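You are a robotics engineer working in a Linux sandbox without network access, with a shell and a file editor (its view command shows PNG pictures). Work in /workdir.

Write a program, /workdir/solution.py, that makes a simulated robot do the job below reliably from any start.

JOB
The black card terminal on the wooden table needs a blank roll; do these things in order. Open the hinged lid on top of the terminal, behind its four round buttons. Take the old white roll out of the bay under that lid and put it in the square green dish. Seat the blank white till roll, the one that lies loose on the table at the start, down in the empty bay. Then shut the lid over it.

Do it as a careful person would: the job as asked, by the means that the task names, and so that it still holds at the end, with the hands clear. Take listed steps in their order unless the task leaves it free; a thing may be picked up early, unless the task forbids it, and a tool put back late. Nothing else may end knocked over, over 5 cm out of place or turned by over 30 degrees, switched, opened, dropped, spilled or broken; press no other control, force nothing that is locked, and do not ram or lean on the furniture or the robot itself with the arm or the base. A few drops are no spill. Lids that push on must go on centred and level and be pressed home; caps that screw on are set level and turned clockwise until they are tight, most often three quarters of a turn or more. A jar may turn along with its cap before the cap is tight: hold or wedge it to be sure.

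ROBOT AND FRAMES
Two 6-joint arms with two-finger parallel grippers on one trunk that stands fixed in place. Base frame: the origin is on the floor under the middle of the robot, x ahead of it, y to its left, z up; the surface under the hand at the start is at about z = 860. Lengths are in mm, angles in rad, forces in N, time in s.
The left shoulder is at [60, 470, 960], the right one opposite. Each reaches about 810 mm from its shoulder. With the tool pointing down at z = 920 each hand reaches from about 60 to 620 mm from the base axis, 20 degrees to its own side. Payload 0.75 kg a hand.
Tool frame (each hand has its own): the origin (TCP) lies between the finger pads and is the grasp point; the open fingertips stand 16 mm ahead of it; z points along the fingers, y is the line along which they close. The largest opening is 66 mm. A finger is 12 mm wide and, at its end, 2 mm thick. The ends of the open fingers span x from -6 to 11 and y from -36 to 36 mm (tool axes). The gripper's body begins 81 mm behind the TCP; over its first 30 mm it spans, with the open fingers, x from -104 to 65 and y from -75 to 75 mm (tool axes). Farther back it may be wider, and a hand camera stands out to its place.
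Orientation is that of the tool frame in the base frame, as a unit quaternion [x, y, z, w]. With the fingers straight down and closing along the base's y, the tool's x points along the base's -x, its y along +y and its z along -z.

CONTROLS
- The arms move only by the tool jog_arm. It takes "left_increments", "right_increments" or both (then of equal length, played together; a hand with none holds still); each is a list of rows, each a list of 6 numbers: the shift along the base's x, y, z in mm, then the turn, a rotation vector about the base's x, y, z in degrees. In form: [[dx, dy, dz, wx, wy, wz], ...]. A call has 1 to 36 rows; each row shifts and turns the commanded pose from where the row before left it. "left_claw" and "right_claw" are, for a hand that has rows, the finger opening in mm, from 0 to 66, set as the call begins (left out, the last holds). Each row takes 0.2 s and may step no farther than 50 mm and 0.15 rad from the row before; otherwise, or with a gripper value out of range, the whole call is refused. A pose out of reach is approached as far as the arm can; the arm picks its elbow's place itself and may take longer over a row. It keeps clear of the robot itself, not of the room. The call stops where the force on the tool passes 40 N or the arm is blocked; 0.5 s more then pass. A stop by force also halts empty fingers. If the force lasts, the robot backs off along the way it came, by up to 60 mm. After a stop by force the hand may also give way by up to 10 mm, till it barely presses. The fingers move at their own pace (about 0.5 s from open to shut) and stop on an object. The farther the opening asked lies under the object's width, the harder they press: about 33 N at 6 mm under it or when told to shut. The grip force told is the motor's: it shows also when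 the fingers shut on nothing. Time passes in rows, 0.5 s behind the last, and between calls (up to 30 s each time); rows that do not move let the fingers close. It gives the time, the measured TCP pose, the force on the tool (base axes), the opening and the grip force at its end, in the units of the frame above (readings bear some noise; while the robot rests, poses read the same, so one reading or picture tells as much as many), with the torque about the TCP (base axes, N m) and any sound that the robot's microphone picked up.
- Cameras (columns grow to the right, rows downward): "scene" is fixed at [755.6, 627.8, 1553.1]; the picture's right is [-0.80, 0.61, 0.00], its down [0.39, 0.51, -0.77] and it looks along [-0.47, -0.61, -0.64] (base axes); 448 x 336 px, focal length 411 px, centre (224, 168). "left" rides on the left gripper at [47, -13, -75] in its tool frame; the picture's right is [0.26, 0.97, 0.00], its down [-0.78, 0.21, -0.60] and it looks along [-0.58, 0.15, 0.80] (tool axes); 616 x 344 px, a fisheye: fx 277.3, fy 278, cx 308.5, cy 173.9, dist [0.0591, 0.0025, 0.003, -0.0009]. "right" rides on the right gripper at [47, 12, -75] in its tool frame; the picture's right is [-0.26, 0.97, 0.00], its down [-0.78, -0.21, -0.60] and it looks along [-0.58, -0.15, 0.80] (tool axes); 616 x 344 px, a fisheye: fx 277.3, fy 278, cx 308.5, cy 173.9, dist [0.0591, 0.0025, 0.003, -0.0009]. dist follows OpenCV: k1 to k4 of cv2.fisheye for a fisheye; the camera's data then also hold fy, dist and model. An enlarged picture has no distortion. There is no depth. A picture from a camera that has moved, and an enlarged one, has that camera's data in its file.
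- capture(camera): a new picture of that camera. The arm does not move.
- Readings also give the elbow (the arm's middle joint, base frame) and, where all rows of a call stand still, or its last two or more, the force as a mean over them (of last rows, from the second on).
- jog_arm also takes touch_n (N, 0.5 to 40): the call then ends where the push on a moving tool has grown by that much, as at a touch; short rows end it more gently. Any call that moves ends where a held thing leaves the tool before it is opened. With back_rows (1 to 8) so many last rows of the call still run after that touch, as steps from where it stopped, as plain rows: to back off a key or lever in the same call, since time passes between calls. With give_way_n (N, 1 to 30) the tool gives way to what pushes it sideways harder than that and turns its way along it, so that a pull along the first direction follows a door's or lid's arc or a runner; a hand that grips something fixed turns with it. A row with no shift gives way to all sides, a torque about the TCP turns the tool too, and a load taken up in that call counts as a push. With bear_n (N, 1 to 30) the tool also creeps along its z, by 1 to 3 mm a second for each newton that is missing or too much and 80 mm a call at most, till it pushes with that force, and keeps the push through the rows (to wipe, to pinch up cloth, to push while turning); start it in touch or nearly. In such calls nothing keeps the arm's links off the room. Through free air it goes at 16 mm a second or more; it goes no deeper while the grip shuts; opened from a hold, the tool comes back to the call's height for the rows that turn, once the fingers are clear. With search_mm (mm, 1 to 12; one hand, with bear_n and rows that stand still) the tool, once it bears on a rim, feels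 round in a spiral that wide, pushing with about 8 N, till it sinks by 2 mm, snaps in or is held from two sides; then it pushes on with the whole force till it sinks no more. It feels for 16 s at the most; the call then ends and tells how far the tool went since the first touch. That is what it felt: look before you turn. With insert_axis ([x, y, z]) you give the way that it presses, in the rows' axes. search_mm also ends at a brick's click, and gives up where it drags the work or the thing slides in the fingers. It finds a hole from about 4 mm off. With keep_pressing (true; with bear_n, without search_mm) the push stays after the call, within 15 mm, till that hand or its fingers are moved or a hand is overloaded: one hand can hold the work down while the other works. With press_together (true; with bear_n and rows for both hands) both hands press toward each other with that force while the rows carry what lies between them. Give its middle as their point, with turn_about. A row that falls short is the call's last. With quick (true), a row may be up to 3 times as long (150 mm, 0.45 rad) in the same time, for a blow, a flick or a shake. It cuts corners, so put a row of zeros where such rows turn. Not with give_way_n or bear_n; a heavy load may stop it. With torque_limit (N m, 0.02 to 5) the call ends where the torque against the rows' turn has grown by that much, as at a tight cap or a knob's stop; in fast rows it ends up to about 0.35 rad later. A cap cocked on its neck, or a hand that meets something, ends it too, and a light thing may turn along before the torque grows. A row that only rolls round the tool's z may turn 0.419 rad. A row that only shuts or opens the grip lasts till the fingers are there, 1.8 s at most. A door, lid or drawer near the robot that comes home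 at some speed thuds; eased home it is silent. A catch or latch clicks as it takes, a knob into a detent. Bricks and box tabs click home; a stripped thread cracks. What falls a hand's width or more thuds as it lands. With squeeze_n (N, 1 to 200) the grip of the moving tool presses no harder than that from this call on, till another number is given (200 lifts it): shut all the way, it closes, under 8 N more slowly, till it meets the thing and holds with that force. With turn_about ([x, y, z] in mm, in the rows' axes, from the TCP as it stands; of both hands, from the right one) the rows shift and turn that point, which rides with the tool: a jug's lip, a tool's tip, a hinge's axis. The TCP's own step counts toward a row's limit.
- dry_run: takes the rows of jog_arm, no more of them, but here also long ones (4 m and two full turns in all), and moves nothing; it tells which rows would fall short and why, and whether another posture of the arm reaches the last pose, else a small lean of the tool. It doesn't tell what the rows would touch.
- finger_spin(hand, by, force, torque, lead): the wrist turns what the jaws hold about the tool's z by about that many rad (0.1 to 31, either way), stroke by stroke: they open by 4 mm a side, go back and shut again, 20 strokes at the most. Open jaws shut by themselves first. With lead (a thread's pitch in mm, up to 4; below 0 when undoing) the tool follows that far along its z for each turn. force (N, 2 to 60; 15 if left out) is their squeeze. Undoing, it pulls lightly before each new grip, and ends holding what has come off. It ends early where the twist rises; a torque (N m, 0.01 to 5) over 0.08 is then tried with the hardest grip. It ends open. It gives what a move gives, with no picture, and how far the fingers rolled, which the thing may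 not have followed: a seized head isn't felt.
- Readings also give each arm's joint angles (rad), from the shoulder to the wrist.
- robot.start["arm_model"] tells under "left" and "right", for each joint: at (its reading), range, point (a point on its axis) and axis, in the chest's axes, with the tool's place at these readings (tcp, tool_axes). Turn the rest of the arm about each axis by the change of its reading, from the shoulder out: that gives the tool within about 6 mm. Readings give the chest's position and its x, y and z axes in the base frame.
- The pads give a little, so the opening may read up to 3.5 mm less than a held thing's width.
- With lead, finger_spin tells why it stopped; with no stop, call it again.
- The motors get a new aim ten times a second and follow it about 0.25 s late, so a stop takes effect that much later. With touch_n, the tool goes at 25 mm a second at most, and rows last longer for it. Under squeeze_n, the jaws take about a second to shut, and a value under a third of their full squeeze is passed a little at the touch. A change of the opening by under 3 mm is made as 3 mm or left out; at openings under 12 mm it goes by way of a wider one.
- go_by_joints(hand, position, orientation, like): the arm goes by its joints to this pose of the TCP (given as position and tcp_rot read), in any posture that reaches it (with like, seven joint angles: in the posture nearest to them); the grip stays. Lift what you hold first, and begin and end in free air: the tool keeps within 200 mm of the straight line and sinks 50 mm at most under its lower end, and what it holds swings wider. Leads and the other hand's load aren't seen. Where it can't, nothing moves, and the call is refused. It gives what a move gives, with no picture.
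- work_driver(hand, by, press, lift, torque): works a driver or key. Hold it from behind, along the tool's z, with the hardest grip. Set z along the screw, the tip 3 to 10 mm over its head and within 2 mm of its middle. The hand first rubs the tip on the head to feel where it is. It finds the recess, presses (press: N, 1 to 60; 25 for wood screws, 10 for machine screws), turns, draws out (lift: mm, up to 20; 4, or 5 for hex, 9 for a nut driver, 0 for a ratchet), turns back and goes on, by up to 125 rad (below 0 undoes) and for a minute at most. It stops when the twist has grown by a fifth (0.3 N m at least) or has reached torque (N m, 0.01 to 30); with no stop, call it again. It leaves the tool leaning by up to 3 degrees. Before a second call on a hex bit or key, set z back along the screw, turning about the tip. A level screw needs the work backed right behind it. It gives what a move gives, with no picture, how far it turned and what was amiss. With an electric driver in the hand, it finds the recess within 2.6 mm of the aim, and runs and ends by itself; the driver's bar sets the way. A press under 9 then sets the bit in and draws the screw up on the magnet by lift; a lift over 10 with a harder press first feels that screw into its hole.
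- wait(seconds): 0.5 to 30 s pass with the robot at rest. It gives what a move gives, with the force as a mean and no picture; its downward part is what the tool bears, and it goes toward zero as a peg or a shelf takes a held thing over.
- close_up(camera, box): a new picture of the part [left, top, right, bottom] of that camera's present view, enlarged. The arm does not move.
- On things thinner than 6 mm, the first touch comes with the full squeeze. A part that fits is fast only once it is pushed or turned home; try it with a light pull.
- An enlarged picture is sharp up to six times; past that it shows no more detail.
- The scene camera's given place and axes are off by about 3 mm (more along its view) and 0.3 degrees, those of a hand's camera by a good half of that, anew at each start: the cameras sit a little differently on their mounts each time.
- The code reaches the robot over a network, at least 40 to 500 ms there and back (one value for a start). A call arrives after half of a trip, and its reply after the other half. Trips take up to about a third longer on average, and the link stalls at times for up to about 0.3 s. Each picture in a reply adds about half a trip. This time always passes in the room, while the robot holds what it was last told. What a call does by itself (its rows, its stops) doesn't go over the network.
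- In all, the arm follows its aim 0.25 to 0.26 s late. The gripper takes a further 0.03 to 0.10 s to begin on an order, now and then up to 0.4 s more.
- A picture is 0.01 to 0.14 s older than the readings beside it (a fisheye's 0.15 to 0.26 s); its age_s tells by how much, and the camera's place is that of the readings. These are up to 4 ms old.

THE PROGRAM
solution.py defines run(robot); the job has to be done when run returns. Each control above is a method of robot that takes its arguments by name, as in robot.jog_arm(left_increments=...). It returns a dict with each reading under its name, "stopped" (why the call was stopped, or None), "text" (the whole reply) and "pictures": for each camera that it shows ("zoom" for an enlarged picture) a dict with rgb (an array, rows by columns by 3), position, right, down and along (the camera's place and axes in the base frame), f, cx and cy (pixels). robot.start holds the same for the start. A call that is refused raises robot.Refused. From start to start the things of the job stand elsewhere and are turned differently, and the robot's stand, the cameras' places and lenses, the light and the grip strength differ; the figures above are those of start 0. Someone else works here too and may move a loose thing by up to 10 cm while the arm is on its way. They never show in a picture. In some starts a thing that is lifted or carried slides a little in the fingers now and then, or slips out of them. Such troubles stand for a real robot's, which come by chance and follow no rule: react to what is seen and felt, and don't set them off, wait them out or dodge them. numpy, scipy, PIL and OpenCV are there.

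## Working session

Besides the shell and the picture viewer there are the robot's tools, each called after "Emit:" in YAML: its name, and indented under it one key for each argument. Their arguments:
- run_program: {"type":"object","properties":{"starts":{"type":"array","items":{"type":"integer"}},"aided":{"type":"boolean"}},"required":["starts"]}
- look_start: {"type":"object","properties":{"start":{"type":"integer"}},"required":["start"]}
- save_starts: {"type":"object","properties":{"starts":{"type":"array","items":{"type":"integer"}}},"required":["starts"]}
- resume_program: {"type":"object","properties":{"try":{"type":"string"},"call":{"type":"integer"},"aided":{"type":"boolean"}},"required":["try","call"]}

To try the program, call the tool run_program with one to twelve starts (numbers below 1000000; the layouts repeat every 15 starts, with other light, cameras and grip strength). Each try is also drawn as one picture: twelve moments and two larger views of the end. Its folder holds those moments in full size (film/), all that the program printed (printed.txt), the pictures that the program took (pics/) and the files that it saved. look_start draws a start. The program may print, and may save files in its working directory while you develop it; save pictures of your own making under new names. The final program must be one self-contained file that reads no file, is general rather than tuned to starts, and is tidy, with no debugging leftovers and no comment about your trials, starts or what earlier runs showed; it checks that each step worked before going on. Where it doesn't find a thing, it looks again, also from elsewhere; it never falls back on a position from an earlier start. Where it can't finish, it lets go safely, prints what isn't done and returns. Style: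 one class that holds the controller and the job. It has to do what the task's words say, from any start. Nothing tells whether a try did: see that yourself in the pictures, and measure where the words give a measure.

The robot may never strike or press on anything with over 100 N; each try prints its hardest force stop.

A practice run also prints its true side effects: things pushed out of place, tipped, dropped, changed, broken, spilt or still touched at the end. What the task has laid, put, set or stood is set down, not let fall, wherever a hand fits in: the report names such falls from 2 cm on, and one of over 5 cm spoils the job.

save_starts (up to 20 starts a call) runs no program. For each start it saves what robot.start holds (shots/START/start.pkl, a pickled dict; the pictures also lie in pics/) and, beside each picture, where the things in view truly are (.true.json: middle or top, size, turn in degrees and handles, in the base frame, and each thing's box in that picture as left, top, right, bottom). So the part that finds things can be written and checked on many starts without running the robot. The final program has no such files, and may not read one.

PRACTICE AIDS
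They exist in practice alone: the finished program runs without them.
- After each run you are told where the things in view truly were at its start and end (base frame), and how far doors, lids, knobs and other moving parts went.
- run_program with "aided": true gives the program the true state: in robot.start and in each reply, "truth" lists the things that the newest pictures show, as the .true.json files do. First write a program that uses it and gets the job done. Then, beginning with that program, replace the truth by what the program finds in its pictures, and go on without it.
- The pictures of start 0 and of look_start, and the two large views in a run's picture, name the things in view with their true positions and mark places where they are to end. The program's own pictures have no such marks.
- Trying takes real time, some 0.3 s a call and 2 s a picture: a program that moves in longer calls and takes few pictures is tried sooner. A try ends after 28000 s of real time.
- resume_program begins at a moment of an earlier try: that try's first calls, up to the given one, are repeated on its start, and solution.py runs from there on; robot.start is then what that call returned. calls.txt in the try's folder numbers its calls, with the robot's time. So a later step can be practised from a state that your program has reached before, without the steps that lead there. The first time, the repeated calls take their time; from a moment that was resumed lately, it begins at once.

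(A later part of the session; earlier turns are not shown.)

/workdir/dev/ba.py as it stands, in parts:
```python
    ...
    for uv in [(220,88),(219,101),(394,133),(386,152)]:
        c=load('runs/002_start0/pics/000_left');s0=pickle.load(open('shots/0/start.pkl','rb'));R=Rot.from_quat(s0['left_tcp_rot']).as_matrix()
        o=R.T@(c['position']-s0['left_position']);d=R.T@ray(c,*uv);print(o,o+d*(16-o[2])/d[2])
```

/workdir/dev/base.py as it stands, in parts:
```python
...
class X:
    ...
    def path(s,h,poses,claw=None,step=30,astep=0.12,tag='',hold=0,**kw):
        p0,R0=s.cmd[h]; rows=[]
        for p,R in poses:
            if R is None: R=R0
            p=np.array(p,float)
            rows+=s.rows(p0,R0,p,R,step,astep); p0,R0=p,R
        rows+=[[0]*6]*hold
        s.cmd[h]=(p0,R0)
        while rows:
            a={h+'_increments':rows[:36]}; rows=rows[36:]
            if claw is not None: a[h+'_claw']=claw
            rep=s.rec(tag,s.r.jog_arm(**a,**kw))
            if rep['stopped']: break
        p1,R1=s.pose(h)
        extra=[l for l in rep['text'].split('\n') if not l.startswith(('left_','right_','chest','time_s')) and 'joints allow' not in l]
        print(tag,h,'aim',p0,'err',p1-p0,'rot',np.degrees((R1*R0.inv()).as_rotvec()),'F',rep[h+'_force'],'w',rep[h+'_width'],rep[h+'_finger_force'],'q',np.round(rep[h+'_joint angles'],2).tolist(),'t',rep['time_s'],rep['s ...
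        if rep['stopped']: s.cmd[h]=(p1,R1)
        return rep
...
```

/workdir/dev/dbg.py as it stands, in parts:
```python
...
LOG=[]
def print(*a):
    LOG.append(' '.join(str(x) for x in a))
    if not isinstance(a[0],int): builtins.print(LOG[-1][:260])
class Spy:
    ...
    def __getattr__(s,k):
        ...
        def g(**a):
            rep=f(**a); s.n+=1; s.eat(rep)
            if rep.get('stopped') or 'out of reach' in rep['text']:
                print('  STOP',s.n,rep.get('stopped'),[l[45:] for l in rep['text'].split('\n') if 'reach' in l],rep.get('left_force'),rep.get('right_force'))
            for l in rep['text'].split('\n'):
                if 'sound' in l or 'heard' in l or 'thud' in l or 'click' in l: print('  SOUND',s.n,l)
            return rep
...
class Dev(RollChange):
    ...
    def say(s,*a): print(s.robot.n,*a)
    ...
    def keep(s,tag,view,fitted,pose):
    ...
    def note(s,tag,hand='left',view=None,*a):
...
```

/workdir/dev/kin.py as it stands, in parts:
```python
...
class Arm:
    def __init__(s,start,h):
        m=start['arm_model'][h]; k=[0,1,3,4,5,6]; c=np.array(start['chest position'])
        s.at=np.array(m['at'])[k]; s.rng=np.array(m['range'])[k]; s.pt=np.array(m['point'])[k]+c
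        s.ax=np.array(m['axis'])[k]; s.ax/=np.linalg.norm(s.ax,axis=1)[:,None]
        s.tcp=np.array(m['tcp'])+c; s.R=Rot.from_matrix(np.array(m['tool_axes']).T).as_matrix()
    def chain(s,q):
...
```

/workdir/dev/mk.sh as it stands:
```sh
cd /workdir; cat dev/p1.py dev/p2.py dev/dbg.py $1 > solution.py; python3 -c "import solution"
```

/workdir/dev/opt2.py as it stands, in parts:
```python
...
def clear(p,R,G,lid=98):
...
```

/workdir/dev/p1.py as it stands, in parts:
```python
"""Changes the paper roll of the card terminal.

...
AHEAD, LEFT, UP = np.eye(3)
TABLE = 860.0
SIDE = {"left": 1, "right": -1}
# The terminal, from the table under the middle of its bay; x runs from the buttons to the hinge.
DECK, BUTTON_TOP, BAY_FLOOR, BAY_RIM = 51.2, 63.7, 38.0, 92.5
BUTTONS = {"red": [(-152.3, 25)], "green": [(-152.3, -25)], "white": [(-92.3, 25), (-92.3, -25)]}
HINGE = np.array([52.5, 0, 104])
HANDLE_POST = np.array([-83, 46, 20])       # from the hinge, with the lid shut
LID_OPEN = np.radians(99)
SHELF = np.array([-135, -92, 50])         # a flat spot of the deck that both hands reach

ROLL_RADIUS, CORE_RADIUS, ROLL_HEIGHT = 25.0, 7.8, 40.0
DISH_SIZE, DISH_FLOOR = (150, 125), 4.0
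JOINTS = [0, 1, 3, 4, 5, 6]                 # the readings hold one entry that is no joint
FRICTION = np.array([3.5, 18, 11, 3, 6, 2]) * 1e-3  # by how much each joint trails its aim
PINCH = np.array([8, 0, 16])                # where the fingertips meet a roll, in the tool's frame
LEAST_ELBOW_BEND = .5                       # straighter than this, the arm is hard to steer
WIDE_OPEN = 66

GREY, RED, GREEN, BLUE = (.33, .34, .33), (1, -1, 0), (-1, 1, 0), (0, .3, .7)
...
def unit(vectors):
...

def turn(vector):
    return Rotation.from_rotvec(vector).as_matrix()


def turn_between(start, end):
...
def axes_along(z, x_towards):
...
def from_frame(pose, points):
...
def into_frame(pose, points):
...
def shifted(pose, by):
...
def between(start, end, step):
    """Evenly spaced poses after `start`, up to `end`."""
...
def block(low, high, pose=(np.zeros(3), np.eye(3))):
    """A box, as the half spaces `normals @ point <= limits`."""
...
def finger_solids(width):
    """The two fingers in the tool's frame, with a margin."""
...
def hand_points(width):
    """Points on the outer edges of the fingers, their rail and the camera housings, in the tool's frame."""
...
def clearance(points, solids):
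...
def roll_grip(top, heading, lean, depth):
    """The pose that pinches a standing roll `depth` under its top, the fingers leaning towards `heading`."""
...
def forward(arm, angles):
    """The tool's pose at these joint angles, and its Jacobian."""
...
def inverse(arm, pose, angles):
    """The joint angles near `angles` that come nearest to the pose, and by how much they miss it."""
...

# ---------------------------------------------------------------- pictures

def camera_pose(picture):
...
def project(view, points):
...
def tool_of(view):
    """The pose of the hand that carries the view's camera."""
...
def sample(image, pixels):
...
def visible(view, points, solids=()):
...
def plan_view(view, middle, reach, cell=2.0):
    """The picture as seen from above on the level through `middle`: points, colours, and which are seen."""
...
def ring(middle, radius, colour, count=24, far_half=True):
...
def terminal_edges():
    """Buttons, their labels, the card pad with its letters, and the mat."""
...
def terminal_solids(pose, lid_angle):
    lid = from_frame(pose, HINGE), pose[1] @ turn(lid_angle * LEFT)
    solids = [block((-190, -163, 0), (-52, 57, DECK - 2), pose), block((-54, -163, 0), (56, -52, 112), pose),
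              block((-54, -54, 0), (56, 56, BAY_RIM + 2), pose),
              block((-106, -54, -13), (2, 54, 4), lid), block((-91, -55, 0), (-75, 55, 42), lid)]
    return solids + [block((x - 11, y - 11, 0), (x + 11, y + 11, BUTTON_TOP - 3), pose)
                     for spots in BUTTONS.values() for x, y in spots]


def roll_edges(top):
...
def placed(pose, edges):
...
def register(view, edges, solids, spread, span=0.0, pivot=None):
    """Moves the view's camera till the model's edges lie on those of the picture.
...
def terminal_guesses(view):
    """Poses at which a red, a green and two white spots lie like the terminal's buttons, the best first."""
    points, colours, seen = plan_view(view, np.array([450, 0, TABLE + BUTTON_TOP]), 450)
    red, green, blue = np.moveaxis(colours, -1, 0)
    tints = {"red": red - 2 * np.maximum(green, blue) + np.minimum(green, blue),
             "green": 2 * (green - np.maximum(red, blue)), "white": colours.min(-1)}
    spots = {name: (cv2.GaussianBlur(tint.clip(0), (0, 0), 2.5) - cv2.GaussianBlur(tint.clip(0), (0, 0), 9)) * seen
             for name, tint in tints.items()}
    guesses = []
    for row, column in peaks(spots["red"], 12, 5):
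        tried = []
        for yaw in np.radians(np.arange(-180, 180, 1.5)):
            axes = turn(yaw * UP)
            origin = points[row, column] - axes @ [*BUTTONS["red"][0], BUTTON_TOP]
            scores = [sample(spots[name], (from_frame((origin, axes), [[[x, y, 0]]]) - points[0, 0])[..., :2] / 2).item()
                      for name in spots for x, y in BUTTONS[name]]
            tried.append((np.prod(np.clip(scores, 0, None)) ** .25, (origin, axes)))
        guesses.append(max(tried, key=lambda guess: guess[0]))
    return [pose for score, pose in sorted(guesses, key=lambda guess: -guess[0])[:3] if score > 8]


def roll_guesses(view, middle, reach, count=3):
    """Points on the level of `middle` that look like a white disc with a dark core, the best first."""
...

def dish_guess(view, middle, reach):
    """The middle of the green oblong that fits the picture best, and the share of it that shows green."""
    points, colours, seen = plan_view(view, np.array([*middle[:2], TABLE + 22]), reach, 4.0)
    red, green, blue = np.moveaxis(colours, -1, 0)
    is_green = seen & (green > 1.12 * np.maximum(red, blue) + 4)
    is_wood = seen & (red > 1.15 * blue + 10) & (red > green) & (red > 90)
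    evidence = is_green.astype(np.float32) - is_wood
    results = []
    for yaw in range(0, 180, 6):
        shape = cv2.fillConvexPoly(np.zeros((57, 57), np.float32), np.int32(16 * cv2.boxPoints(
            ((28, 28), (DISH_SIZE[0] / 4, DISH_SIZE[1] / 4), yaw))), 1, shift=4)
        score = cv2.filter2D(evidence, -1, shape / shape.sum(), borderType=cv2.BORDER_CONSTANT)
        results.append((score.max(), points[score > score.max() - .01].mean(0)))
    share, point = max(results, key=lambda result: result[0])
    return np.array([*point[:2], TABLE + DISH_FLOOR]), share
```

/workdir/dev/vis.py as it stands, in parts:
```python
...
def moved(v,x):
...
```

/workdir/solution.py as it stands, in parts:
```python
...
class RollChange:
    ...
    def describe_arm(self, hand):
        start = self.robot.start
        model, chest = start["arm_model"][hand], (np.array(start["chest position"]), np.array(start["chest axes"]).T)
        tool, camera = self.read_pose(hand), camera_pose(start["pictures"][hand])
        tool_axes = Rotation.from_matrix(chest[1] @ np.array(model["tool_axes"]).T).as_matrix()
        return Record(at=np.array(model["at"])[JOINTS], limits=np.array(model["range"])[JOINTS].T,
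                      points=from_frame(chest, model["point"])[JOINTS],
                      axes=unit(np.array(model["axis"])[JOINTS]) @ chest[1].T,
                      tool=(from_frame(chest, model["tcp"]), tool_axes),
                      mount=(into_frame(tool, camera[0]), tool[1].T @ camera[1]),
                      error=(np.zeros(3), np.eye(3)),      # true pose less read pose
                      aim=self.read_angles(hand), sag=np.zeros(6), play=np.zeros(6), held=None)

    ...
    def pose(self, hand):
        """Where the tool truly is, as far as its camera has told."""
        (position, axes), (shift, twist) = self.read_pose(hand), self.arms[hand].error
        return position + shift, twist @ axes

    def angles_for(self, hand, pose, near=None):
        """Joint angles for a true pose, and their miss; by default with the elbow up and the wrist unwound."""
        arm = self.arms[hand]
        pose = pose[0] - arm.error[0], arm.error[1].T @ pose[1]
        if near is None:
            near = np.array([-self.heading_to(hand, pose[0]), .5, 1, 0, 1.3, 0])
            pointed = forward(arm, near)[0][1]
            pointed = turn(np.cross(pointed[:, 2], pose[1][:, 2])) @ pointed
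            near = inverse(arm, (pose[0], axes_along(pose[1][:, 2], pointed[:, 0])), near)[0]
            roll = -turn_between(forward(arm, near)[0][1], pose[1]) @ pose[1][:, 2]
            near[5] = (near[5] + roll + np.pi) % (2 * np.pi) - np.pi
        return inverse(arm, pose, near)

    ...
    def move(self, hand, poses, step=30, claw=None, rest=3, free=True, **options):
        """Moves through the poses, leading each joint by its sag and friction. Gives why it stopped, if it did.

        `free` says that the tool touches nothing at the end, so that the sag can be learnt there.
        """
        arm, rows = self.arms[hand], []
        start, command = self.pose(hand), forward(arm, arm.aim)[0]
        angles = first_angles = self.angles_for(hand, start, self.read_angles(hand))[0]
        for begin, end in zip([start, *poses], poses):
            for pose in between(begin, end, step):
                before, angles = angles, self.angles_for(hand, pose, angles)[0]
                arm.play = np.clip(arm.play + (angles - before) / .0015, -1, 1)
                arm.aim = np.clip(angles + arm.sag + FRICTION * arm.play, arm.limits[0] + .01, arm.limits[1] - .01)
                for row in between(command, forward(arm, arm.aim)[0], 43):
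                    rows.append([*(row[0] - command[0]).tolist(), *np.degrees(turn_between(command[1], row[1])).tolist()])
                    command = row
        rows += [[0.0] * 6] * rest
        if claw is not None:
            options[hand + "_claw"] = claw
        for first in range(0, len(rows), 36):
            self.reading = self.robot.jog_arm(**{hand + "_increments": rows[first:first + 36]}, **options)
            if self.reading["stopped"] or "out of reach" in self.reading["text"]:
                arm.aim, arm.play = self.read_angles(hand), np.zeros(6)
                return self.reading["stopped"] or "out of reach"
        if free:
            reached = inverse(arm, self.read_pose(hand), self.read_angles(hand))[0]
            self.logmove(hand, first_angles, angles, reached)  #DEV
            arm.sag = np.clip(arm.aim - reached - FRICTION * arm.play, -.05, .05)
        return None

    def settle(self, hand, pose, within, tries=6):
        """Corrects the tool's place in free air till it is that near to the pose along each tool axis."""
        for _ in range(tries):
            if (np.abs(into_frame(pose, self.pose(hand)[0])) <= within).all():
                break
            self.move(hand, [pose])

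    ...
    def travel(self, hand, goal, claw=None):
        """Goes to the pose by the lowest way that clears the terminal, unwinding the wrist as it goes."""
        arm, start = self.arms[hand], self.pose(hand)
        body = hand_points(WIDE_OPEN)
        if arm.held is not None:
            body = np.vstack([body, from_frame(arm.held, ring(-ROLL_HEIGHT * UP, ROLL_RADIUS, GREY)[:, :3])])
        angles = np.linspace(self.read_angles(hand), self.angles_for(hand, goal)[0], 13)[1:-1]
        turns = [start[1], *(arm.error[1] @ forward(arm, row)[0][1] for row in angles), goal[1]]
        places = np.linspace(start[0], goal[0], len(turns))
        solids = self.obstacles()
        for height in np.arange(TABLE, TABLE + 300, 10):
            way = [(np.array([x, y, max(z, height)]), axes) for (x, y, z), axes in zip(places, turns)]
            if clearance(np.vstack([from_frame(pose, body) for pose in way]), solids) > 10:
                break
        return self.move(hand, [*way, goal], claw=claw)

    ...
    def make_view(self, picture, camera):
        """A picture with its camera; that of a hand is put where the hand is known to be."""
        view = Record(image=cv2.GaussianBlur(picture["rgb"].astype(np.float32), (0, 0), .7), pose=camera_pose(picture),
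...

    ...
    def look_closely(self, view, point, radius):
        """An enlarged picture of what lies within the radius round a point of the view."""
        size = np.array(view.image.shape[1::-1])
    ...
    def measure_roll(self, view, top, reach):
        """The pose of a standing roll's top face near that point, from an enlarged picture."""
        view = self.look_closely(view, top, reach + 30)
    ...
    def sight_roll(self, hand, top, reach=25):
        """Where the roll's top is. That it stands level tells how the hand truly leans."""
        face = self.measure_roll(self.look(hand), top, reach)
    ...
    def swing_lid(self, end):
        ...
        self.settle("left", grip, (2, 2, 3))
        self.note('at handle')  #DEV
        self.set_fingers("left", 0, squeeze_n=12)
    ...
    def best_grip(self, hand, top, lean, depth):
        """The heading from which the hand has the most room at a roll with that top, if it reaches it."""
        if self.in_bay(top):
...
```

```bash
cd /workdir; cp dev/p1.py dev/p1_old.py; cp dev/p2.py dev/p2_old.py; python3 - <<'E'
s=open('dev/p1.py').read()
s=s.replace('''HANDLE_POST = np.array([-83, 46, 20])       # from the hinge, with the lid shut
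LID_OPEN = np.radians(99)
SHELF = np.array([-135, -92, 50])         # a flat spot of the deck that both hands reach
''','''HANDLE_POST = np.array([-83, 46, 24])       # from the hinge, with the lid shut
LID_OPEN = np.radians(99)
SHELF = np.array([-135, -92, 50])           # a flat spot of the deck that both hands reach
''')
s=s.replace('''WIDE_OPEN = 66
''','''WIDE_OPEN, BAY_OPENING = 66, 56
WORKSPACE = np.array([450, 0, TABLE])       # the middle of what the arms reach
''')
s=s.replace("np.array([450, 0, TABLE + BUTTON_TOP]), 450)","WORKSPACE + BUTTON_TOP * UP, 450)")
i=s.index('def dish_guess')
s=s[:i]+'''def dish_guess(views):
    """The middle of the green oblong that fits the pictures best, and the share of it that shows green."""
    evidence = 0
    for view in views:
        points, colours, seen = plan_view(view, WORKSPACE + 22 * UP, 600, 4.0)
        red, green, blue = np.moveaxis(colours, -1, 0)
        is_green = green > 1.12 * np.maximum(red, blue) + 4
        is_wood = (red > 1.15 * blue + 10) & (red > green) & (red > 90)
        evidence = np.clip(evidence + seen * (is_green.astype(np.float32) - is_wood), -1, 1)
    results = []
    for yaw in range(0, 180, 6):
        shape = cv2.fillConvexPoly(np.zeros((57, 57), np.float32), np.int32(16 * cv2.boxPoints(
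            ((28, 28), (DISH_SIZE[0] / 4, DISH_SIZE[1] / 4), yaw))), 1, shift=4)
        score = cv2.filter2D(evidence, -1, shape / shape.sum(), borderType=cv2.BORDER_CONSTANT)
        results.append((score.max(), points[score > score.max() - .01].mean(0)))
    share, point = max(results, key=lambda result: result[0])
    return np.array([*point[:2], TABLE + DISH_FLOOR]), share


def handle_match(view, terminal, angle):
    """How well the picture shows the lid's dark handle where it is at that angle."""
    bar = [((-83, y, 34), LEFT) for y in np.linspace(-35, 35, 14)]
    posts = [((-83, y, z), UP) for y in (47, -47) for z in np.linspace(7, 23, 5)]
    points, directions = map(np.array, zip(*bar, *posts))
    lid = from_frame(terminal, HINGE), terminal[1] @ turn(angle * LEFT)
    points = from_frame(lid, points)
    across = unit(np.cross(directions @ lid[1].T, points - view.pose[0]))
    strips = points[:, None] + np.array([-7.5, -4.5, 4.5, 7.5])[:, None] * across[:, None]
    grey = np.log(sample(view.image, project(view, strips)).mean(-1) + 12)
    rise = np.stack([grey[:, 0] - grey[:, 1], grey[:, 3] - grey[:, 2]])
    edges = np.maximum(rise, -.3 * rise) / (np.abs(rise) + .15)
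    return ((edges.mean(0) + edges.min(0)) / 2 * visible(view, points, [block((-104, -52, -11), (0, 52, 1.5), lid)])).mean()
'''
open('dev/p1.py','w').write(s)
E
cat > dev/p2.py <<'E'


class RollChange:
    """The controller of both arms, and the job. A step that goes wrong raises RuntimeError."""

    def __init__(self, robot):
        self.robot, self.reading = robot, robot.start
        self.arms = {hand: self.describe_arm(hand) for hand in SIDE}
        self.terminal, self.lid_angle, self.dish = None, 0.0, None
        self.old_roll, self.new_roll = (Record(top=None, plan=None) for _ in range(2))

    # ------------------------------------------------------------ moving

    def describe_arm(self, hand):
        start = self.robot.start
        model, chest = start["arm_model"][hand], (np.array(start["chest position"]), np.array(start["chest axes"]).T)
        tool, camera = self.read_pose(hand), camera_pose(start["pictures"][hand])
        tool_axes = Rotation.from_matrix(chest[1] @ np.array(model["tool_axes"]).T).as_matrix()
        limits = np.array(model["range"])[JOINTS].T + [[.02], [-.02]]
        limits[0, 2] = LEAST_ELBOW_BEND / 2
        return Record(at=np.array(model["at"])[JOINTS], limits=limits,
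                      points=from_frame(chest, model["point"])[JOINTS],
                      axes=unit(np.array(model["axis"])[JOINTS]) @ chest[1].T,
                      tool=(from_frame(chest, model["tcp"]), tool_axes),
                      mount=(into_frame(tool, camera[0]), tool[1].T @ camera[1]),
                      error=(np.zeros(3), np.eye(3)),      # true pose less read pose
                      aim=self.read_angles(hand), sag=np.zeros(6), play=np.zeros(6), held=None)

    def read_pose(self, hand):
        return np.array(self.reading[hand + "_position"]), Rotation.from_quat(self.reading[hand + "_tcp_rot"]).as_matrix()

    def read_angles(self, hand):
        return np.array(self.reading[hand + "_joint angles"])[JOINTS]

    def width(self, hand):
        return self.reading[hand + "_width"]

    def pose(self, hand):
        """Where the tool truly is, as far as its camera has told."""
        (position, axes), (shift, twist) = self.read_pose(hand), self.arms[hand].error
        return position + shift, twist @ axes

    def angles_for(self, hand, pose, near=None):
        """Joint angles for a true pose, and their miss; by default with the elbow up and the wrist unwound."""
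        arm = self.arms[hand]
        pose = pose[0] - arm.error[0], arm.error[1].T @ pose[1]
        if near is None:
            near = np.array([-self.heading_to(hand, pose[0]), .5, 1, 0, 1.3, 0])
            pointed = forward(arm, near)[0][1]
            pointed = turn(np.cross(pointed[:, 2], pose[1][:, 2])) @ pointed
            near = inverse(arm, (pose[0], axes_along(pose[1][:, 2], pointed[:, 0])), near)[0]
            roll = -turn_between(forward(arm, near)[0][1], pose[1]) @ pose[1][:, 2]
            near[5] = (near[5] + roll + np.pi) % (2 * np.pi) - np.pi
        return inverse(arm, pose, near)

    def heading_to(self, hand, point):
        x, y, _ = point - self.arms[hand].points[1]
        return np.arctan2(y, x)

    def reaches(self, hand, pose):
        angles, miss = self.angles_for(hand, pose)
        return miss < 1 and angles[2] > LEAST_ELBOW_BEND and abs(angles[5]) < 2.95

    def move(self, hand, poses, step=30, claw=None, rest=3, free=True, **options):
        """Moves through the poses, leading each joint by its sag and friction.

        `free` says that the tool touches nothing at the end, so that the sag can be learnt there.
        """
        arm, rows = self.arms[hand], []
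        aim, play, start, command = arm.aim, arm.play, self.pose(hand), forward(arm, arm.aim)[0]
        angles = self.angles_for(hand, start, self.read_angles(hand))[0]
        for begin, end in zip([start, *poses], poses):
            for pose in between(begin, end, step):
                before, (angles, miss) = angles, self.angles_for(hand, pose, angles)
                if miss > 50:
                    raise RuntimeError(f"the {hand} arm can't go that way")
                play = np.clip(play + (angles - before) / .0015, -1, 1)
                aim = np.clip(angles + arm.sag + FRICTION * play, *arm.limits)
                for row in between(command, forward(arm, aim)[0], 43):
                    rows.append([*(row[0] - command[0]).tolist(), *np.degrees(turn_between(command[1], row[1])).tolist()])
                    command = row
        rows += [[0.0] * 6] * rest
        if claw is not None:
            options[hand + "_claw"] = claw
        for first in range(0, len(rows), 36):
            self.reading = self.robot.jog_arm(**{hand + "_increments": rows[first:first + 36]}, **options)
            if self.reading["stopped"] or "out of reach" in self.reading["text"]:
                arm.aim, arm.play = self.read_angles(hand), np.zeros(6)
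                raise RuntimeError(self.reading["stopped"] or "a pose is out of reach")
        arm.aim, arm.play = aim, play
        if free:
            reached = inverse(arm, self.read_pose(hand), self.read_angles(hand))[0]
            arm.sag = np.clip(aim - reached - FRICTION * play, -.05, .05)

    def settle(self, hand, pose, within, tries=6):
        """Corrects the tool's place in free air till it is that near to the pose along each tool axis."""
        for _ in range(tries):
            if (np.abs(into_frame(pose, self.pose(hand)[0])) <= within).all():
                break
            self.move(hand, [pose])

    def set_fingers(self, hand, opening, **options):
        self.move(hand, [], claw=opening, rest=5, free=False, **options)

    def travel(self, hand, goal, claw=None):
        """Goes to the pose by the lowest way that clears the terminal, unwinding the wrist as it goes."""
        arm, start = self.arms[hand], self.pose(hand)
        body = hand_points(WIDE_OPEN)
        if arm.held is not None:
            body = np.vstack([body, from_frame(arm.held, ring(-ROLL_HEIGHT * UP, ROLL_RADIUS, GREY)[:, :3])])
        angles = np.linspace(self.read_angles(hand), self.angles_for(hand, goal)[0], 13)[1:-1]
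        turns = [start[1], *(arm.error[1] @ forward(arm, row)[0][1] for row in angles), goal[1]]
        places = np.linspace(start[0], goal[0], len(turns))
        solids = self.obstacles()
        room = min(10, *(clearance(from_frame(pose, body), solids) - 1 for pose in (start, goal)))
        for height in np.arange(TABLE, TABLE + 300, 10):
            way = [(np.array([x, y, max(z, height)]), axes) for (x, y, z), axes in zip(places, turns)]
            if clearance(np.vstack([from_frame(pose, body) for pose in way]), solids) > max(room, 3):
                break
        self.move(hand, [*way, goal], claw=claw)

    def obstacles(self):
        """A layer over the table as high as the loose things on it, the terminal, and the rolls that stand."""
        solids = [block((-2000, -2000, 0), (2000, 2000, TABLE + 60))]
        solids += [block(roll.top - 30, roll.top + [30, 30, 0]) for roll in (self.old_roll, self.new_roll)
                   if roll.top is not None and roll.plan is None]
        return solids + (terminal_solids(self.terminal, self.lid_angle) if self.terminal else [])

    def park(self, *hands):
        """Folds the arms back, clear of the table and of the scene camera's view."""
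        for hand in hands:
            pose = np.array([180, 240 * SIDE[hand], 1135]), axes_along(-UP, [-1, 1.2 * SIDE[hand], 0])
            if np.linalg.norm(self.pose(hand)[0] - pose[0]) > 40:
                self.travel(hand, pose, WIDE_OPEN)

    # ------------------------------------------------------------ looking

    def make_view(self, picture, camera):
        """A picture with its camera; that of a hand is put where the hand is known to be."""
        view = Record(image=cv2.GaussianBlur(picture["rgb"].astype(np.float32), (0, 0), .7), pose=camera_pose(picture),
                      focal=np.array([picture["f"], picture.get("fy", picture["f"])]), camera=camera,
                      centre=np.array([picture["cx"], picture["cy"]]) - .5, distortion=picture.get("dist"), mount=None)
        if camera in SIDE:
            arm = self.arms[camera]
            view.mount, view.own_parts = arm.mount, finger_solids(self.width(camera))
            if arm.held is not None:
                view.own_parts.append(block((-27, -27, -ROLL_HEIGHT - 2), (27, 27, 2), arm.held))
            view.read = tool_of(view)
            axes = arm.error[1] @ view.read[1]
            view.pose = view.read[0] + arm.error[0] + axes @ arm.mount[0], axes @ arm.mount[1]
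        return view

    def look(self, camera):
        return self.make_view(self.robot.capture(camera=camera)["pictures"][camera], camera)

    def look_closely(self, view, point, radius):
        """An enlarged picture of what lies within the radius round a point of the view."""
        size = np.array(view.image.shape[1::-1])
        half = np.clip(view.focal[0] * radius / np.linalg.norm(point - view.pose[0]), size[1] / 12, size[1] / 2)
        half = half * (np.ones(2) if view.camera in SIDE else size / size[1])
        middle = np.clip(project(view, point), half, size - half)
        reply = self.robot.close_up(camera=view.camera, box=[int(value) for value in (*(middle - half), *(middle + half))])
        return self.make_view(reply["pictures"]["zoom"], view.camera)

    def views_of(self, *points):
        """Pictures to search in: the scene camera's, then those of the hands as they go round the points."""
        self.park(*SIDE)
        yield self.look("scene")
        for swing in np.radians([0, 45, -45]):
            for point in points:
                for hand in sorted(SIDE, key=lambda hand: -SIDE[hand] * point[1]):
                    for lean in np.radians([0, 15, 30]):
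                        axes = roll_grip(point, self.heading_to(hand, point) + swing, lean, 0)[1]
                        pose = point - axes @ [-45, 0, 210], axes
                        if self.reaches(hand, pose) and clearance(from_frame(pose, hand_points(WIDE_OPEN)), self.obstacles()) > 20:
                            self.park(*(other for other in SIDE if other != hand))
                            self.travel(hand, pose, WIDE_OPEN)
                            yield self.look(hand)
                            break

    def search(self, what, finder, *points):
        """Gives the pictures of the places, by default of the whole table, to the finder till it is content."""
        points = points or [WORKSPACE + [-50, y, 50] for y in (0, -260, 260)]
        found = any(finder(view) for view in self.views_of(*points))
        self.park(*SIDE)
        if not found:
            raise RuntimeError(what + " is nowhere to be seen")

    def spot_terminal(self, view):
        for guess in terminal_guesses(view):
            close = self.look_closely(view, from_frame(guess, [-50, -30, 100]), 190)
            tilt = .04 if view.camera in SIDE else .005
            fitted, count, share = register(close, placed(guess, terminal_edges()), terminal_solids(guess, self.lid_angle),
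                                            np.array([8, 8, 3, tilt, tilt, .05]), pivot=from_frame(guess, [-120, -40, DECK]))
            self.keep('terminal', close, fitted, guess)  #DEV
            if count > 80 and share > .5:
                origin = from_frame(close.pose, into_frame(fitted.pose, guess[0]))
                yaw = turn_between(np.eye(3), close.pose[1] @ fitted.pose[1].T @ guess[1])[2]
                self.terminal = np.array([*origin[:2], TABLE]), turn(yaw * UP)
                self.terminal_view = fitted, guess
                self.say('terminal', origin, np.degrees(yaw).round(1), count, round(share, 2))  #DEV
                return True
        return False

    def spot_dish(self, *views):
        middle, share = dish_guess(views)
        self.say('dish', middle, round(share, 2))  #DEV
        if share > .4:
            self.dish = middle
        return share > .4

    def spot_roll(self, roll, view):
        """Looks for the roll, standing on the table or the terminal, near where it was last seen."""
        other = self.new_roll if roll is self.old_roll else self.old_roll
        middle, reach = (WORKSPACE, 520) if roll.top is None else (roll.top, 180)
        guesses = [guess for level in (0, BAY_FLOOR, DECK, PRINTER_TOP)
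                   for guess in roll_guesses(view, np.array([*middle[:2], TABLE + level + ROLL_HEIGHT]), reach, 5)
                   if self.level_under(guess) == level and (other.top is None or distance(guess, other.top) > 35)]
        if roll.top is not None:
            guesses.sort(key=lambda guess: distance(guess, roll.top))
        for guess in guesses:
            face = self.measure_roll(view, guess, 15)
            self.say('spot', view.camera, guess, face and face[0] - guess)  #DEV
            if face is not None and distance(face[0], guess) < 25:
                roll.top = guess
                return True
        return False

    def find_terminal(self):
        self.search("the terminal", self.spot_terminal)

    def find_dish(self):
        self.search("the dish", self.spot_dish)

    def find_roll(self, roll):
        places = [] if roll.top is None else [np.array([*roll.top[:2], TABLE + self.level_under(roll.top) + ROLL_HEIGHT])]
        self.search("the roll", lambda view: self.spot_roll(roll, view), *places)

    def sight_terminal(self, hand, pose):
        """Learns from the hand's camera, at or near that pose, where the hand truly is beside the terminal."""
        for offset in (0 * UP, 35 * UP, 40 * UP - 25 * pose[1][:, 2]):
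            self.travel(hand, shifted(pose, offset), WIDE_OPEN)
            view = self.look(hand)
            fitted, count, share = register(view, placed(self.terminal, terminal_edges()),
                                            terminal_solids(self.terminal, self.lid_angle), np.repeat([8, .06], 3), .16)
            self.note('sight', hand, fitted, count, share)  #DEV
            self.keep('sight', view, fitted, self.terminal)  #DEV
            if count > 60 and share > .6:
                position, axes = tool_of(fitted)
                self.arms[hand].error = position - view.read[0], axes @ view.read[1].T
                return
        raise RuntimeError(f"the {hand} hand doesn't see the terminal")

    def measure_roll(self, view, top, reach):
        """The pose of a standing roll's top face near that point, from an enlarged picture."""
        view = self.look_closely(view, top, reach + 30)
        for guess in roll_guesses(view, top, reach + 20, 2):
            spread = np.repeat([5, .04 if view.camera in SIDE else .005], 3)
            fitted, count, share = register(view, roll_edges(guess), [], spread, pivot=guess)
            if count > 40 and share > .6:
                return from_frame(view.pose, into_frame(fitted.pose, guess)), view.pose[1] @ fitted.pose[1].T
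        return None

    def sight_roll(self, hand, top, reach):
        """Where the roll's top is. That it stands level tells how the hand truly leans."""
        face = self.measure_roll(self.look(hand), top, reach)
        if face is None or face[1][2, 2] < np.cos(np.radians(10)):
            raise RuntimeError("the roll doesn't stand where it should")
        arm, position = self.arms[hand], self.pose(hand)[0]
        level = turn(np.cross(face[1][:, 2], UP))
        arm.error = arm.error[0], level @ arm.error[1]
        self.say('roll', hand, position + level @ (face[0] - position) - top, np.degrees(np.cross(face[1][:, 2], UP)))  #DEV
        return position + level @ (face[0] - position)

    def sight_held_roll(self, hand):
        """Measures how the roll sits in the fingers, if the picture shows it."""
        arm = self.arms[hand]
        expected, arm.held = arm.held, None
        view = self.look(hand)
        tool = tool_of(view)
        face = self.measure_roll(view, from_frame(tool, expected[0]), 15)
        arm.held = expected if face is None else (into_frame(tool, face[0]), tool[1].T @ face[1])
        self.say('held', hand, face is not None, arm.held[0] - expected[0], np.degrees(np.cross(expected[1][:, 2], arm.held[1][:, 2])), self.width(hand))  #DEV

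    # ------------------------------------------------------------ the lid

    def on_terminal(self, point, z, x_towards):
        return from_frame(self.terminal, point), self.terminal[1] @ axes_along(z, x_towards)

    def handle_pose(self, angle, slant):
        """The left hand's pose on the near post of the lid's handle. As the lid rises, the fingers slant to reach it."""
        lid, part = turn(angle * LEFT), angle / LID_OPEN
        post, axes = self.on_terminal(HINGE + lid @ HANDLE_POST, [slant * part, -1, .6 * part - .5], turn(.96 * angle * LEFT) @ UP)
        return post - axes @ [5, 0, 4], axes

    def measure_lid(self):
        """Corrects the lid's angle where the newest picture of the terminal clearly shows another."""
        angles = np.radians(np.arange(-3, 104))
        matches = np.array([handle_match(*self.terminal_view, angle) for angle in angles])
        expected = np.abs(angles - self.lid_angle) < np.radians(5)
        self.say('lid', np.degrees([self.lid_angle, angles[matches.argmax()]]), matches[expected].max().round(2), matches[~expected].max().round(2))  #DEV
        if matches[expected].max() < .7 * matches.max():
            self.lid_angle = max(angles[matches.argmax()], 0)

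    def take_handle(self, slant, squeeze):
        outside = self.terminal[1] @ LEFT
        grip = self.handle_pose(self.lid_angle, slant)
        self.travel("left", shifted(grip, 45 * outside + 10 * UP), 44)
        self.move("left", [shifted(grip, 22 * outside + 5 * UP)], step=10)
        self.move("left", [grip], step=10)
        self.settle("left", grip, (2, 2, 3))
        self.note('at handle')  #DEV
        self.set_fingers("left", 0, squeeze_n=squeeze)
        if not 5 < self.width("left") < 20:
            raise RuntimeError("the fingers missed the handle")

    def follow_arc(self, end, slant):
        """Swings the held lid; the last stretch is eased home and aimed a little beyond the shut position."""
        ease = end + np.clip(self.lid_angle - end, -.15, .15)
        stretches = [(part, 9) for part in np.split(np.linspace(self.lid_angle, ease, 19)[1:], 3)]
        stretches.append((np.linspace(ease, end or -.06, 5)[1:], 3))
        try:
            for angles, step in stretches:
                self.move("left", [self.handle_pose(angle, slant) for angle in angles], step=step, free=False, rest=0)
                self.note('arc %d' % np.degrees(angles[-1]))  #DEV
                if self.width("left") < 5:
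                    raise RuntimeError("the handle slipped out")
        finally:
            x, _, z = into_frame(self.terminal, from_frame(self.pose("left"), [5, 0, 4])) - HINGE
            self.lid_angle = np.clip(np.arctan2(z, -x) - np.arctan2(HANDLE_POST[2], -HANDLE_POST[0]), 0, LID_OPEN)

    def leave_handle(self):
        self.set_fingers("left", 30, squeeze_n=200)
        self.move("left", [shifted(self.pose("left"), self.terminal[1] @ [0, 60, 15])], step=15)

    def swing_lid(self, end):
        for squeeze in (12, 20, 33, 33):
            self.sight_terminal("left", self.on_terminal([-30, 150, 190], [0, -1, -.5], UP))
            slant = next((slant for slant in (.15, .25) if self.reaches("left", self.handle_pose(LID_OPEN, slant))), .35)
            swung = True
            try:
                self.take_handle(slant, squeeze)
                self.follow_arc(end, slant)
            except RuntimeError as trouble:
                print("Trouble at the lid:", trouble)
                swung = False
            self.leave_handle()
            self.find_terminal()
            self.measure_lid()
            self.note('left lid')  #DEV
            if swung and abs(self.lid_angle - end) < np.radians(7):
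                return
        raise RuntimeError("the lid doesn't follow")

    # ------------------------------------------------------------ the rolls

    def level_under(self, point):
        """How high above the table a roll stands at that place."""
        x, y, _ = into_frame(self.terminal, point)
        if -54 < x < 56 and -163 < y < 56:
            return BAY_FLOOR if y > -52 else PRINTER_TOP
        return DECK if -190 < x < 0 and -163 < y < 57 else 0

    def in_bay(self, point):
        return self.level_under(point) == BAY_FLOOR

    def target(self, place):
        """Where the top of a roll is that stands in the dish, in the bay or on the shelf."""
        foot = self.dish if place == "dish" else from_frame(self.terminal, BAY_FLOOR * UP if place == "bay" else SHELF)
        return foot + ROLL_HEIGHT * UP

    def rests_in(self, roll, place):
        target = self.target(place)
        return distance(roll.top, target) < (55 if place == "dish" else 30) and abs(roll.top[2] - target[2]) < 15

    def way_out(self, pose):
        """Poses that lift the hand to where it can travel; above the bay it then draws back from the lid."""
        pinch, back = from_frame(pose, PINCH), unit(pose[1][:, 2] * [-1, -1, 0])
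        if not self.in_bay(pinch):
            return [shifted(pose, max(50, TABLE + 110 - pose[0][2]) * UP)]
        axes = turn(.07 * np.cross(UP, back)) @ pose[1]
        high = np.array([*pinch[:2], max(pinch[2], TABLE + BAY_RIM + 42)]) - axes @ PINCH, axes
        return [high, shifted(high, 10 * UP + 80 * back)]

    def best_heading(self, hand, top, lean, depth):
        """The heading from which the hand has the most room at a roll with that top, if it reaches it."""
        if self.in_bay(top):
            headings = [turn_between(np.eye(3), self.terminal[1])[2] - np.radians(42)] if hand == "left" else []
        else:
            natural, solids = self.heading_to(hand, top), terminal_solids(self.terminal, self.lid_angle)

            def merit(heading):
                room = clearance(from_frame(roll_grip(top, heading, lean, depth), hand_points(WIDE_OPEN)), solids)
                return min(room, 20) - 4 * abs(heading - natural)

            headings = sorted(natural + np.radians(np.arange(-90, 91, 15)), key=merit, reverse=True)
            headings = [heading for heading in headings if merit(heading) > -2]
        for heading in headings:
            grip = roll_grip(top, heading, lean, depth)
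            if all(self.reaches(hand, pose) for pose in (grip, *self.way_out(grip))):
                return heading
        return None

    def make_plan(self, top, goal):
        """A hand and a grip with which the roll can be taken to its goal, or else to the shelf."""
        for place in (goal, "shelf"):
            tight = self.in_bay(top) or place == "bay"
            depth = 10 if tight else 16
            for hand in sorted(SIDE, key=lambda hand: -SIDE[hand] * top[1]):
                for lean in np.radians(np.arange(24, 35, 1.5) if tight else np.arange(12, 45, 8)):
                    if self.best_heading(hand, self.target(place), lean, depth) is not None:
                        heading = self.best_heading(hand, top, lean, depth)
                        if heading is not None:
                            self.say('plan', hand, place, np.degrees([lean, heading]))  #DEV
                            return Record(hand=hand, place=place, lean=lean, depth=depth, heading=heading, error=None)
        raise RuntimeError("no hand reaches the roll")

    def sight_deck(self, plan, top):
        """Sights the terminal with the hand turned as for a roll with that top, drawn back to where it sees the deck."""
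        axes = roll_grip(top, self.best_heading(plan.hand, top, plan.lean, plan.depth), plan.lean, plan.depth)[1]
        self.sight_terminal(plan.hand, (from_frame(self.terminal, [-170, -30 + 25 * SIDE[plan.hand], 165]), axes))
        plan.error = self.arms[plan.hand].error

    def lower(self, hand, grip, height, **options):
        """Sinks to that height over the grip, and makes sure that nothing held the hand up."""
        sag = self.arms[hand].sag
        self.move(hand, [shifted(grip, height * UP)], **options)
        if self.pose(hand)[0][2] - grip[0][2] > max(height, 0) + 9:
            self.arms[hand].sag = sag
            raise RuntimeError("something is in the way")

    def pick(self, roll, plan):
        """Closes in on the roll by sight and lifts it; where it has been moved, only notes its new place."""
        hand, arm, tight = plan.hand, self.arms[plan.hand], self.in_bay(roll.top)
        if tight or plan.place != "dish":
            self.sight_deck(plan, roll.top if tight else self.target(plan.place))
        planned = roll.top
        grip = roll_grip(planned, plan.heading, plan.lean, plan.depth)
        back = unit(grip[1][:, 2] * [-1, -1, 0])
        self.travel(hand, shifted(grip, 75 * UP + 45 * back), 62 if tight else WIDE_OPEN)
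        for offset, reach, step in ((30 * UP + 5 * back, 100, 12), (8 * UP, 60, 12), (4 * UP, 25, 5)):
            roll.top = self.sight_roll(hand, roll.top, reach)
            if distance(roll.top, planned) > 30:
                return self.move(hand, self.way_out(self.pose(hand)), step=15)
            grip = roll_grip(roll.top, plan.heading, plan.lean, plan.depth)
            above = shifted(grip, offset + plan.depth * UP)
            self.move(hand, [above], step=step)
        self.say('above', into_frame(above, self.pose(hand)[0]), into_frame(self.terminal, roll.top))  #DEV
        self.settle(hand, above, (4, 2, 5))
        if tight:
            self.lower(hand, grip, 5, step=5)
            self.set_fingers(hand, BAY_OPENING)
        self.lower(hand, grip, 0, step=5)
        self.settle(hand, grip, (3, 3, 2), 2)
        self.say('down', self.pose(hand)[0] - grip[0], self.reading[hand + '_force'])  #DEV
        self.set_fingers(hand, 0)
        if not self.holds_roll(hand):
            raise RuntimeError("the fingers missed the roll")
        tool = self.pose(hand)
        roll.plan, plan.origin, arm.held = plan, tool, (into_frame(tool, roll.top) * [1, 0, 1], tool[1].T)
        self.move(hand, self.way_out(grip), step=12)
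        self.note('lifted', hand)  #DEV

    def holds_roll(self, hand):
        return 42 < self.width(hand) < 54

    def grip_over(self, plan):
        """The pose in which the held roll stands upright at the plan's place."""
        top, held = self.target(plan.place), self.arms[plan.hand].held
        heading = self.best_heading(plan.hand, top, plan.lean, plan.depth)
        if heading is None:
            plan.place = "shelf"
            raise RuntimeError("the hand doesn't reach the roll's place")
        axes = roll_grip(top, heading, plan.lean, plan.depth)[1]
        axes = turn(np.cross(axes @ held[1][:, 2], UP)) @ axes
        return top - axes @ held[0], axes

    def put(self, roll):
        """Sets the held roll down at its place, which is looked at again on the way, and sees that it stands."""
        plan = roll.plan
        hand, arm = plan.hand, self.arms[plan.hand]
        arm.error = plan.error or arm.error
        self.travel(hand, self.way_out(self.grip_over(plan))[-1])
        self.sight_held_roll(hand)
        if plan.place == "dish":
            expected = self.dish
            self.spot_dish(self.look("scene"), self.look(hand))
            if distance(self.dish, expected) > 20:
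                return
        grip = self.grip_over(plan)
        self.move(hand, self.way_out(grip)[::-1], step=12)
        for height, step in ((40, 10), (17, 8), (6, 5)):
            self.lower(hand, grip, height, step=step)
        self.lower(hand, grip, -5, step=4, free=False)
        self.say('set', self.pose(hand)[0] - grip[0], self.reading[hand + '_force'])  #DEV
        self.note('set', hand)  #DEV
        roll.top, roll.plan, arm.held = self.target(plan.place), None, None
        self.set_fingers(hand, BAY_OPENING if plan.place == "bay" else WIDE_OPEN)
        way = self.way_out(grip)
        self.move(hand, way[:1], step=8)
        roll.top = self.sight_roll(hand, roll.top, 40)
        self.move(hand, way[-1:])
        self.park(hand)

    def withdraw(self, roll):
        """After trouble: notes where a lost roll left the hand, and lifts the hands clear."""
        if roll.plan is not None and not self.holds_roll(roll.plan.hand):
            arm = self.arms[roll.plan.hand]
            roll.top, roll.plan, arm.held = from_frame(self.pose(roll.plan.hand), arm.held[0]), None, None
        for hand, arm in self.arms.items():
            if self.pose(hand)[0][2] < TABLE + 150:
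                if arm.held is None and self.width(hand) < BAY_OPENING - 3:
                    self.set_fingers(hand, BAY_OPENING)
                self.move(hand, self.way_out(self.pose(hand)), step=10)

    def bring(self, roll, place):
        """Carries the roll to the dish or the bay, finding it again whenever it is lost or has been moved."""
        troubled = False
        for _ in range(24):
            try:
                if troubled:
                    self.withdraw(roll)
                    if roll.plan is None:
                        self.find_terminal()
                        self.find_dish()
                        self.find_roll(roll)
                    else:
                        self.spot_terminal(self.look("scene"))
                    troubled = False
                if roll.plan is not None:
                    self.put(roll)
                elif self.rests_in(roll, place):
                    return
                else:
                    self.pick(roll, self.make_plan(roll.top, place))
            except RuntimeError as trouble:
                print("Trouble with the roll:", trouble)
                troubled = True
        raise RuntimeError("the roll doesn't get to the " + place)

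    # ------------------------------------------------------------ the job

    def open_lid(self):
        self.find_terminal()
        self.find_dish()
        self.find_roll(self.new_roll)
        self.swing_lid(LID_OPEN)

    def remove_old_roll(self):
        self.old_roll.top = self.target("bay")
        self.bring(self.old_roll, "dish")
        self.check_dish()

    def check_dish(self):
        self.find_dish()
        self.old_roll.top = self.target("dish")
        self.find_roll(self.old_roll)
        self.bring(self.old_roll, "dish")

    def seat_new_roll(self):
        self.find_terminal()
        self.find_roll(self.new_roll)
        self.bring(self.new_roll, "bay")

    def shut_lid(self):
        self.find_terminal()
        self.swing_lid(0)

    def run(self):
        steps = [("open the lid", self.open_lid), ("put the old roll in the dish", self.remove_old_roll),
                 ("seat the blank roll", self.seat_new_roll), ("shut the lid", self.shut_lid),
                 ("see that the old roll is still in the dish", self.check_dish)]
        try:
            while steps:
                steps[0][1]()
                steps.pop(0)
            print("Done: the old roll is in the dish, the blank one in the bay, and the lid is shut.")
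        except (RuntimeError, self.robot.Refused) as trouble:
            print(f"Stopped: {trouble}. Not done: {'; '.join(name for name, _ in steps)}.")
E
python3 - <<'E'
s=open('/workdir/dev/p1.py').read()
s=s.replace("DECK, BUTTON_TOP, BAY_FLOOR, BAY_RIM = 51.2, 63.7, 38.0, 92.5","DECK, BUTTON_TOP, BAY_FLOOR, BAY_RIM, PRINTER_TOP = 51.2, 63.7, 38.0, 92.5, 110.0")
s=s.replace('''def turn(vector):''','''def distance(point, other):
    """How far two points lie apart, seen from above."""
    return np.hypot(*(point - other)[:2])


def turn(vector):''')
s=s.replace("(56, -52, 112)","(56, -52, PRINTER_TOP + 2)")
open('/workdir/dev/p1.py','w').write(s)
s=open('/workdir/dev/dbg.py').read()
s=s.replace("if not isinstance(a[0],int): builtins.print(LOG[-1][:260])","if not isinstance(a[0],int) and 'STOP' not in a[0]: builtins.print(LOG[-1][:150])")
open('/workdir/dev/dbg.py','w').write(s)
E
sh dev/mk.sh
```

```text
(no output)
```

```bash
cd /workdir; python3 - <<'E'
s=open('dev/p2.py').read()
s=s.replace('''        room = min(10, *(clearance(from_frame(pose, body), solids) - 1 for pose in (start, goal)))
''','').replace("solids) > max(room, 3):","solids) > 10:")
open('dev/p2.py','w').write(s)
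E
sh dev/mk.sh
```

```text
(no output)
```

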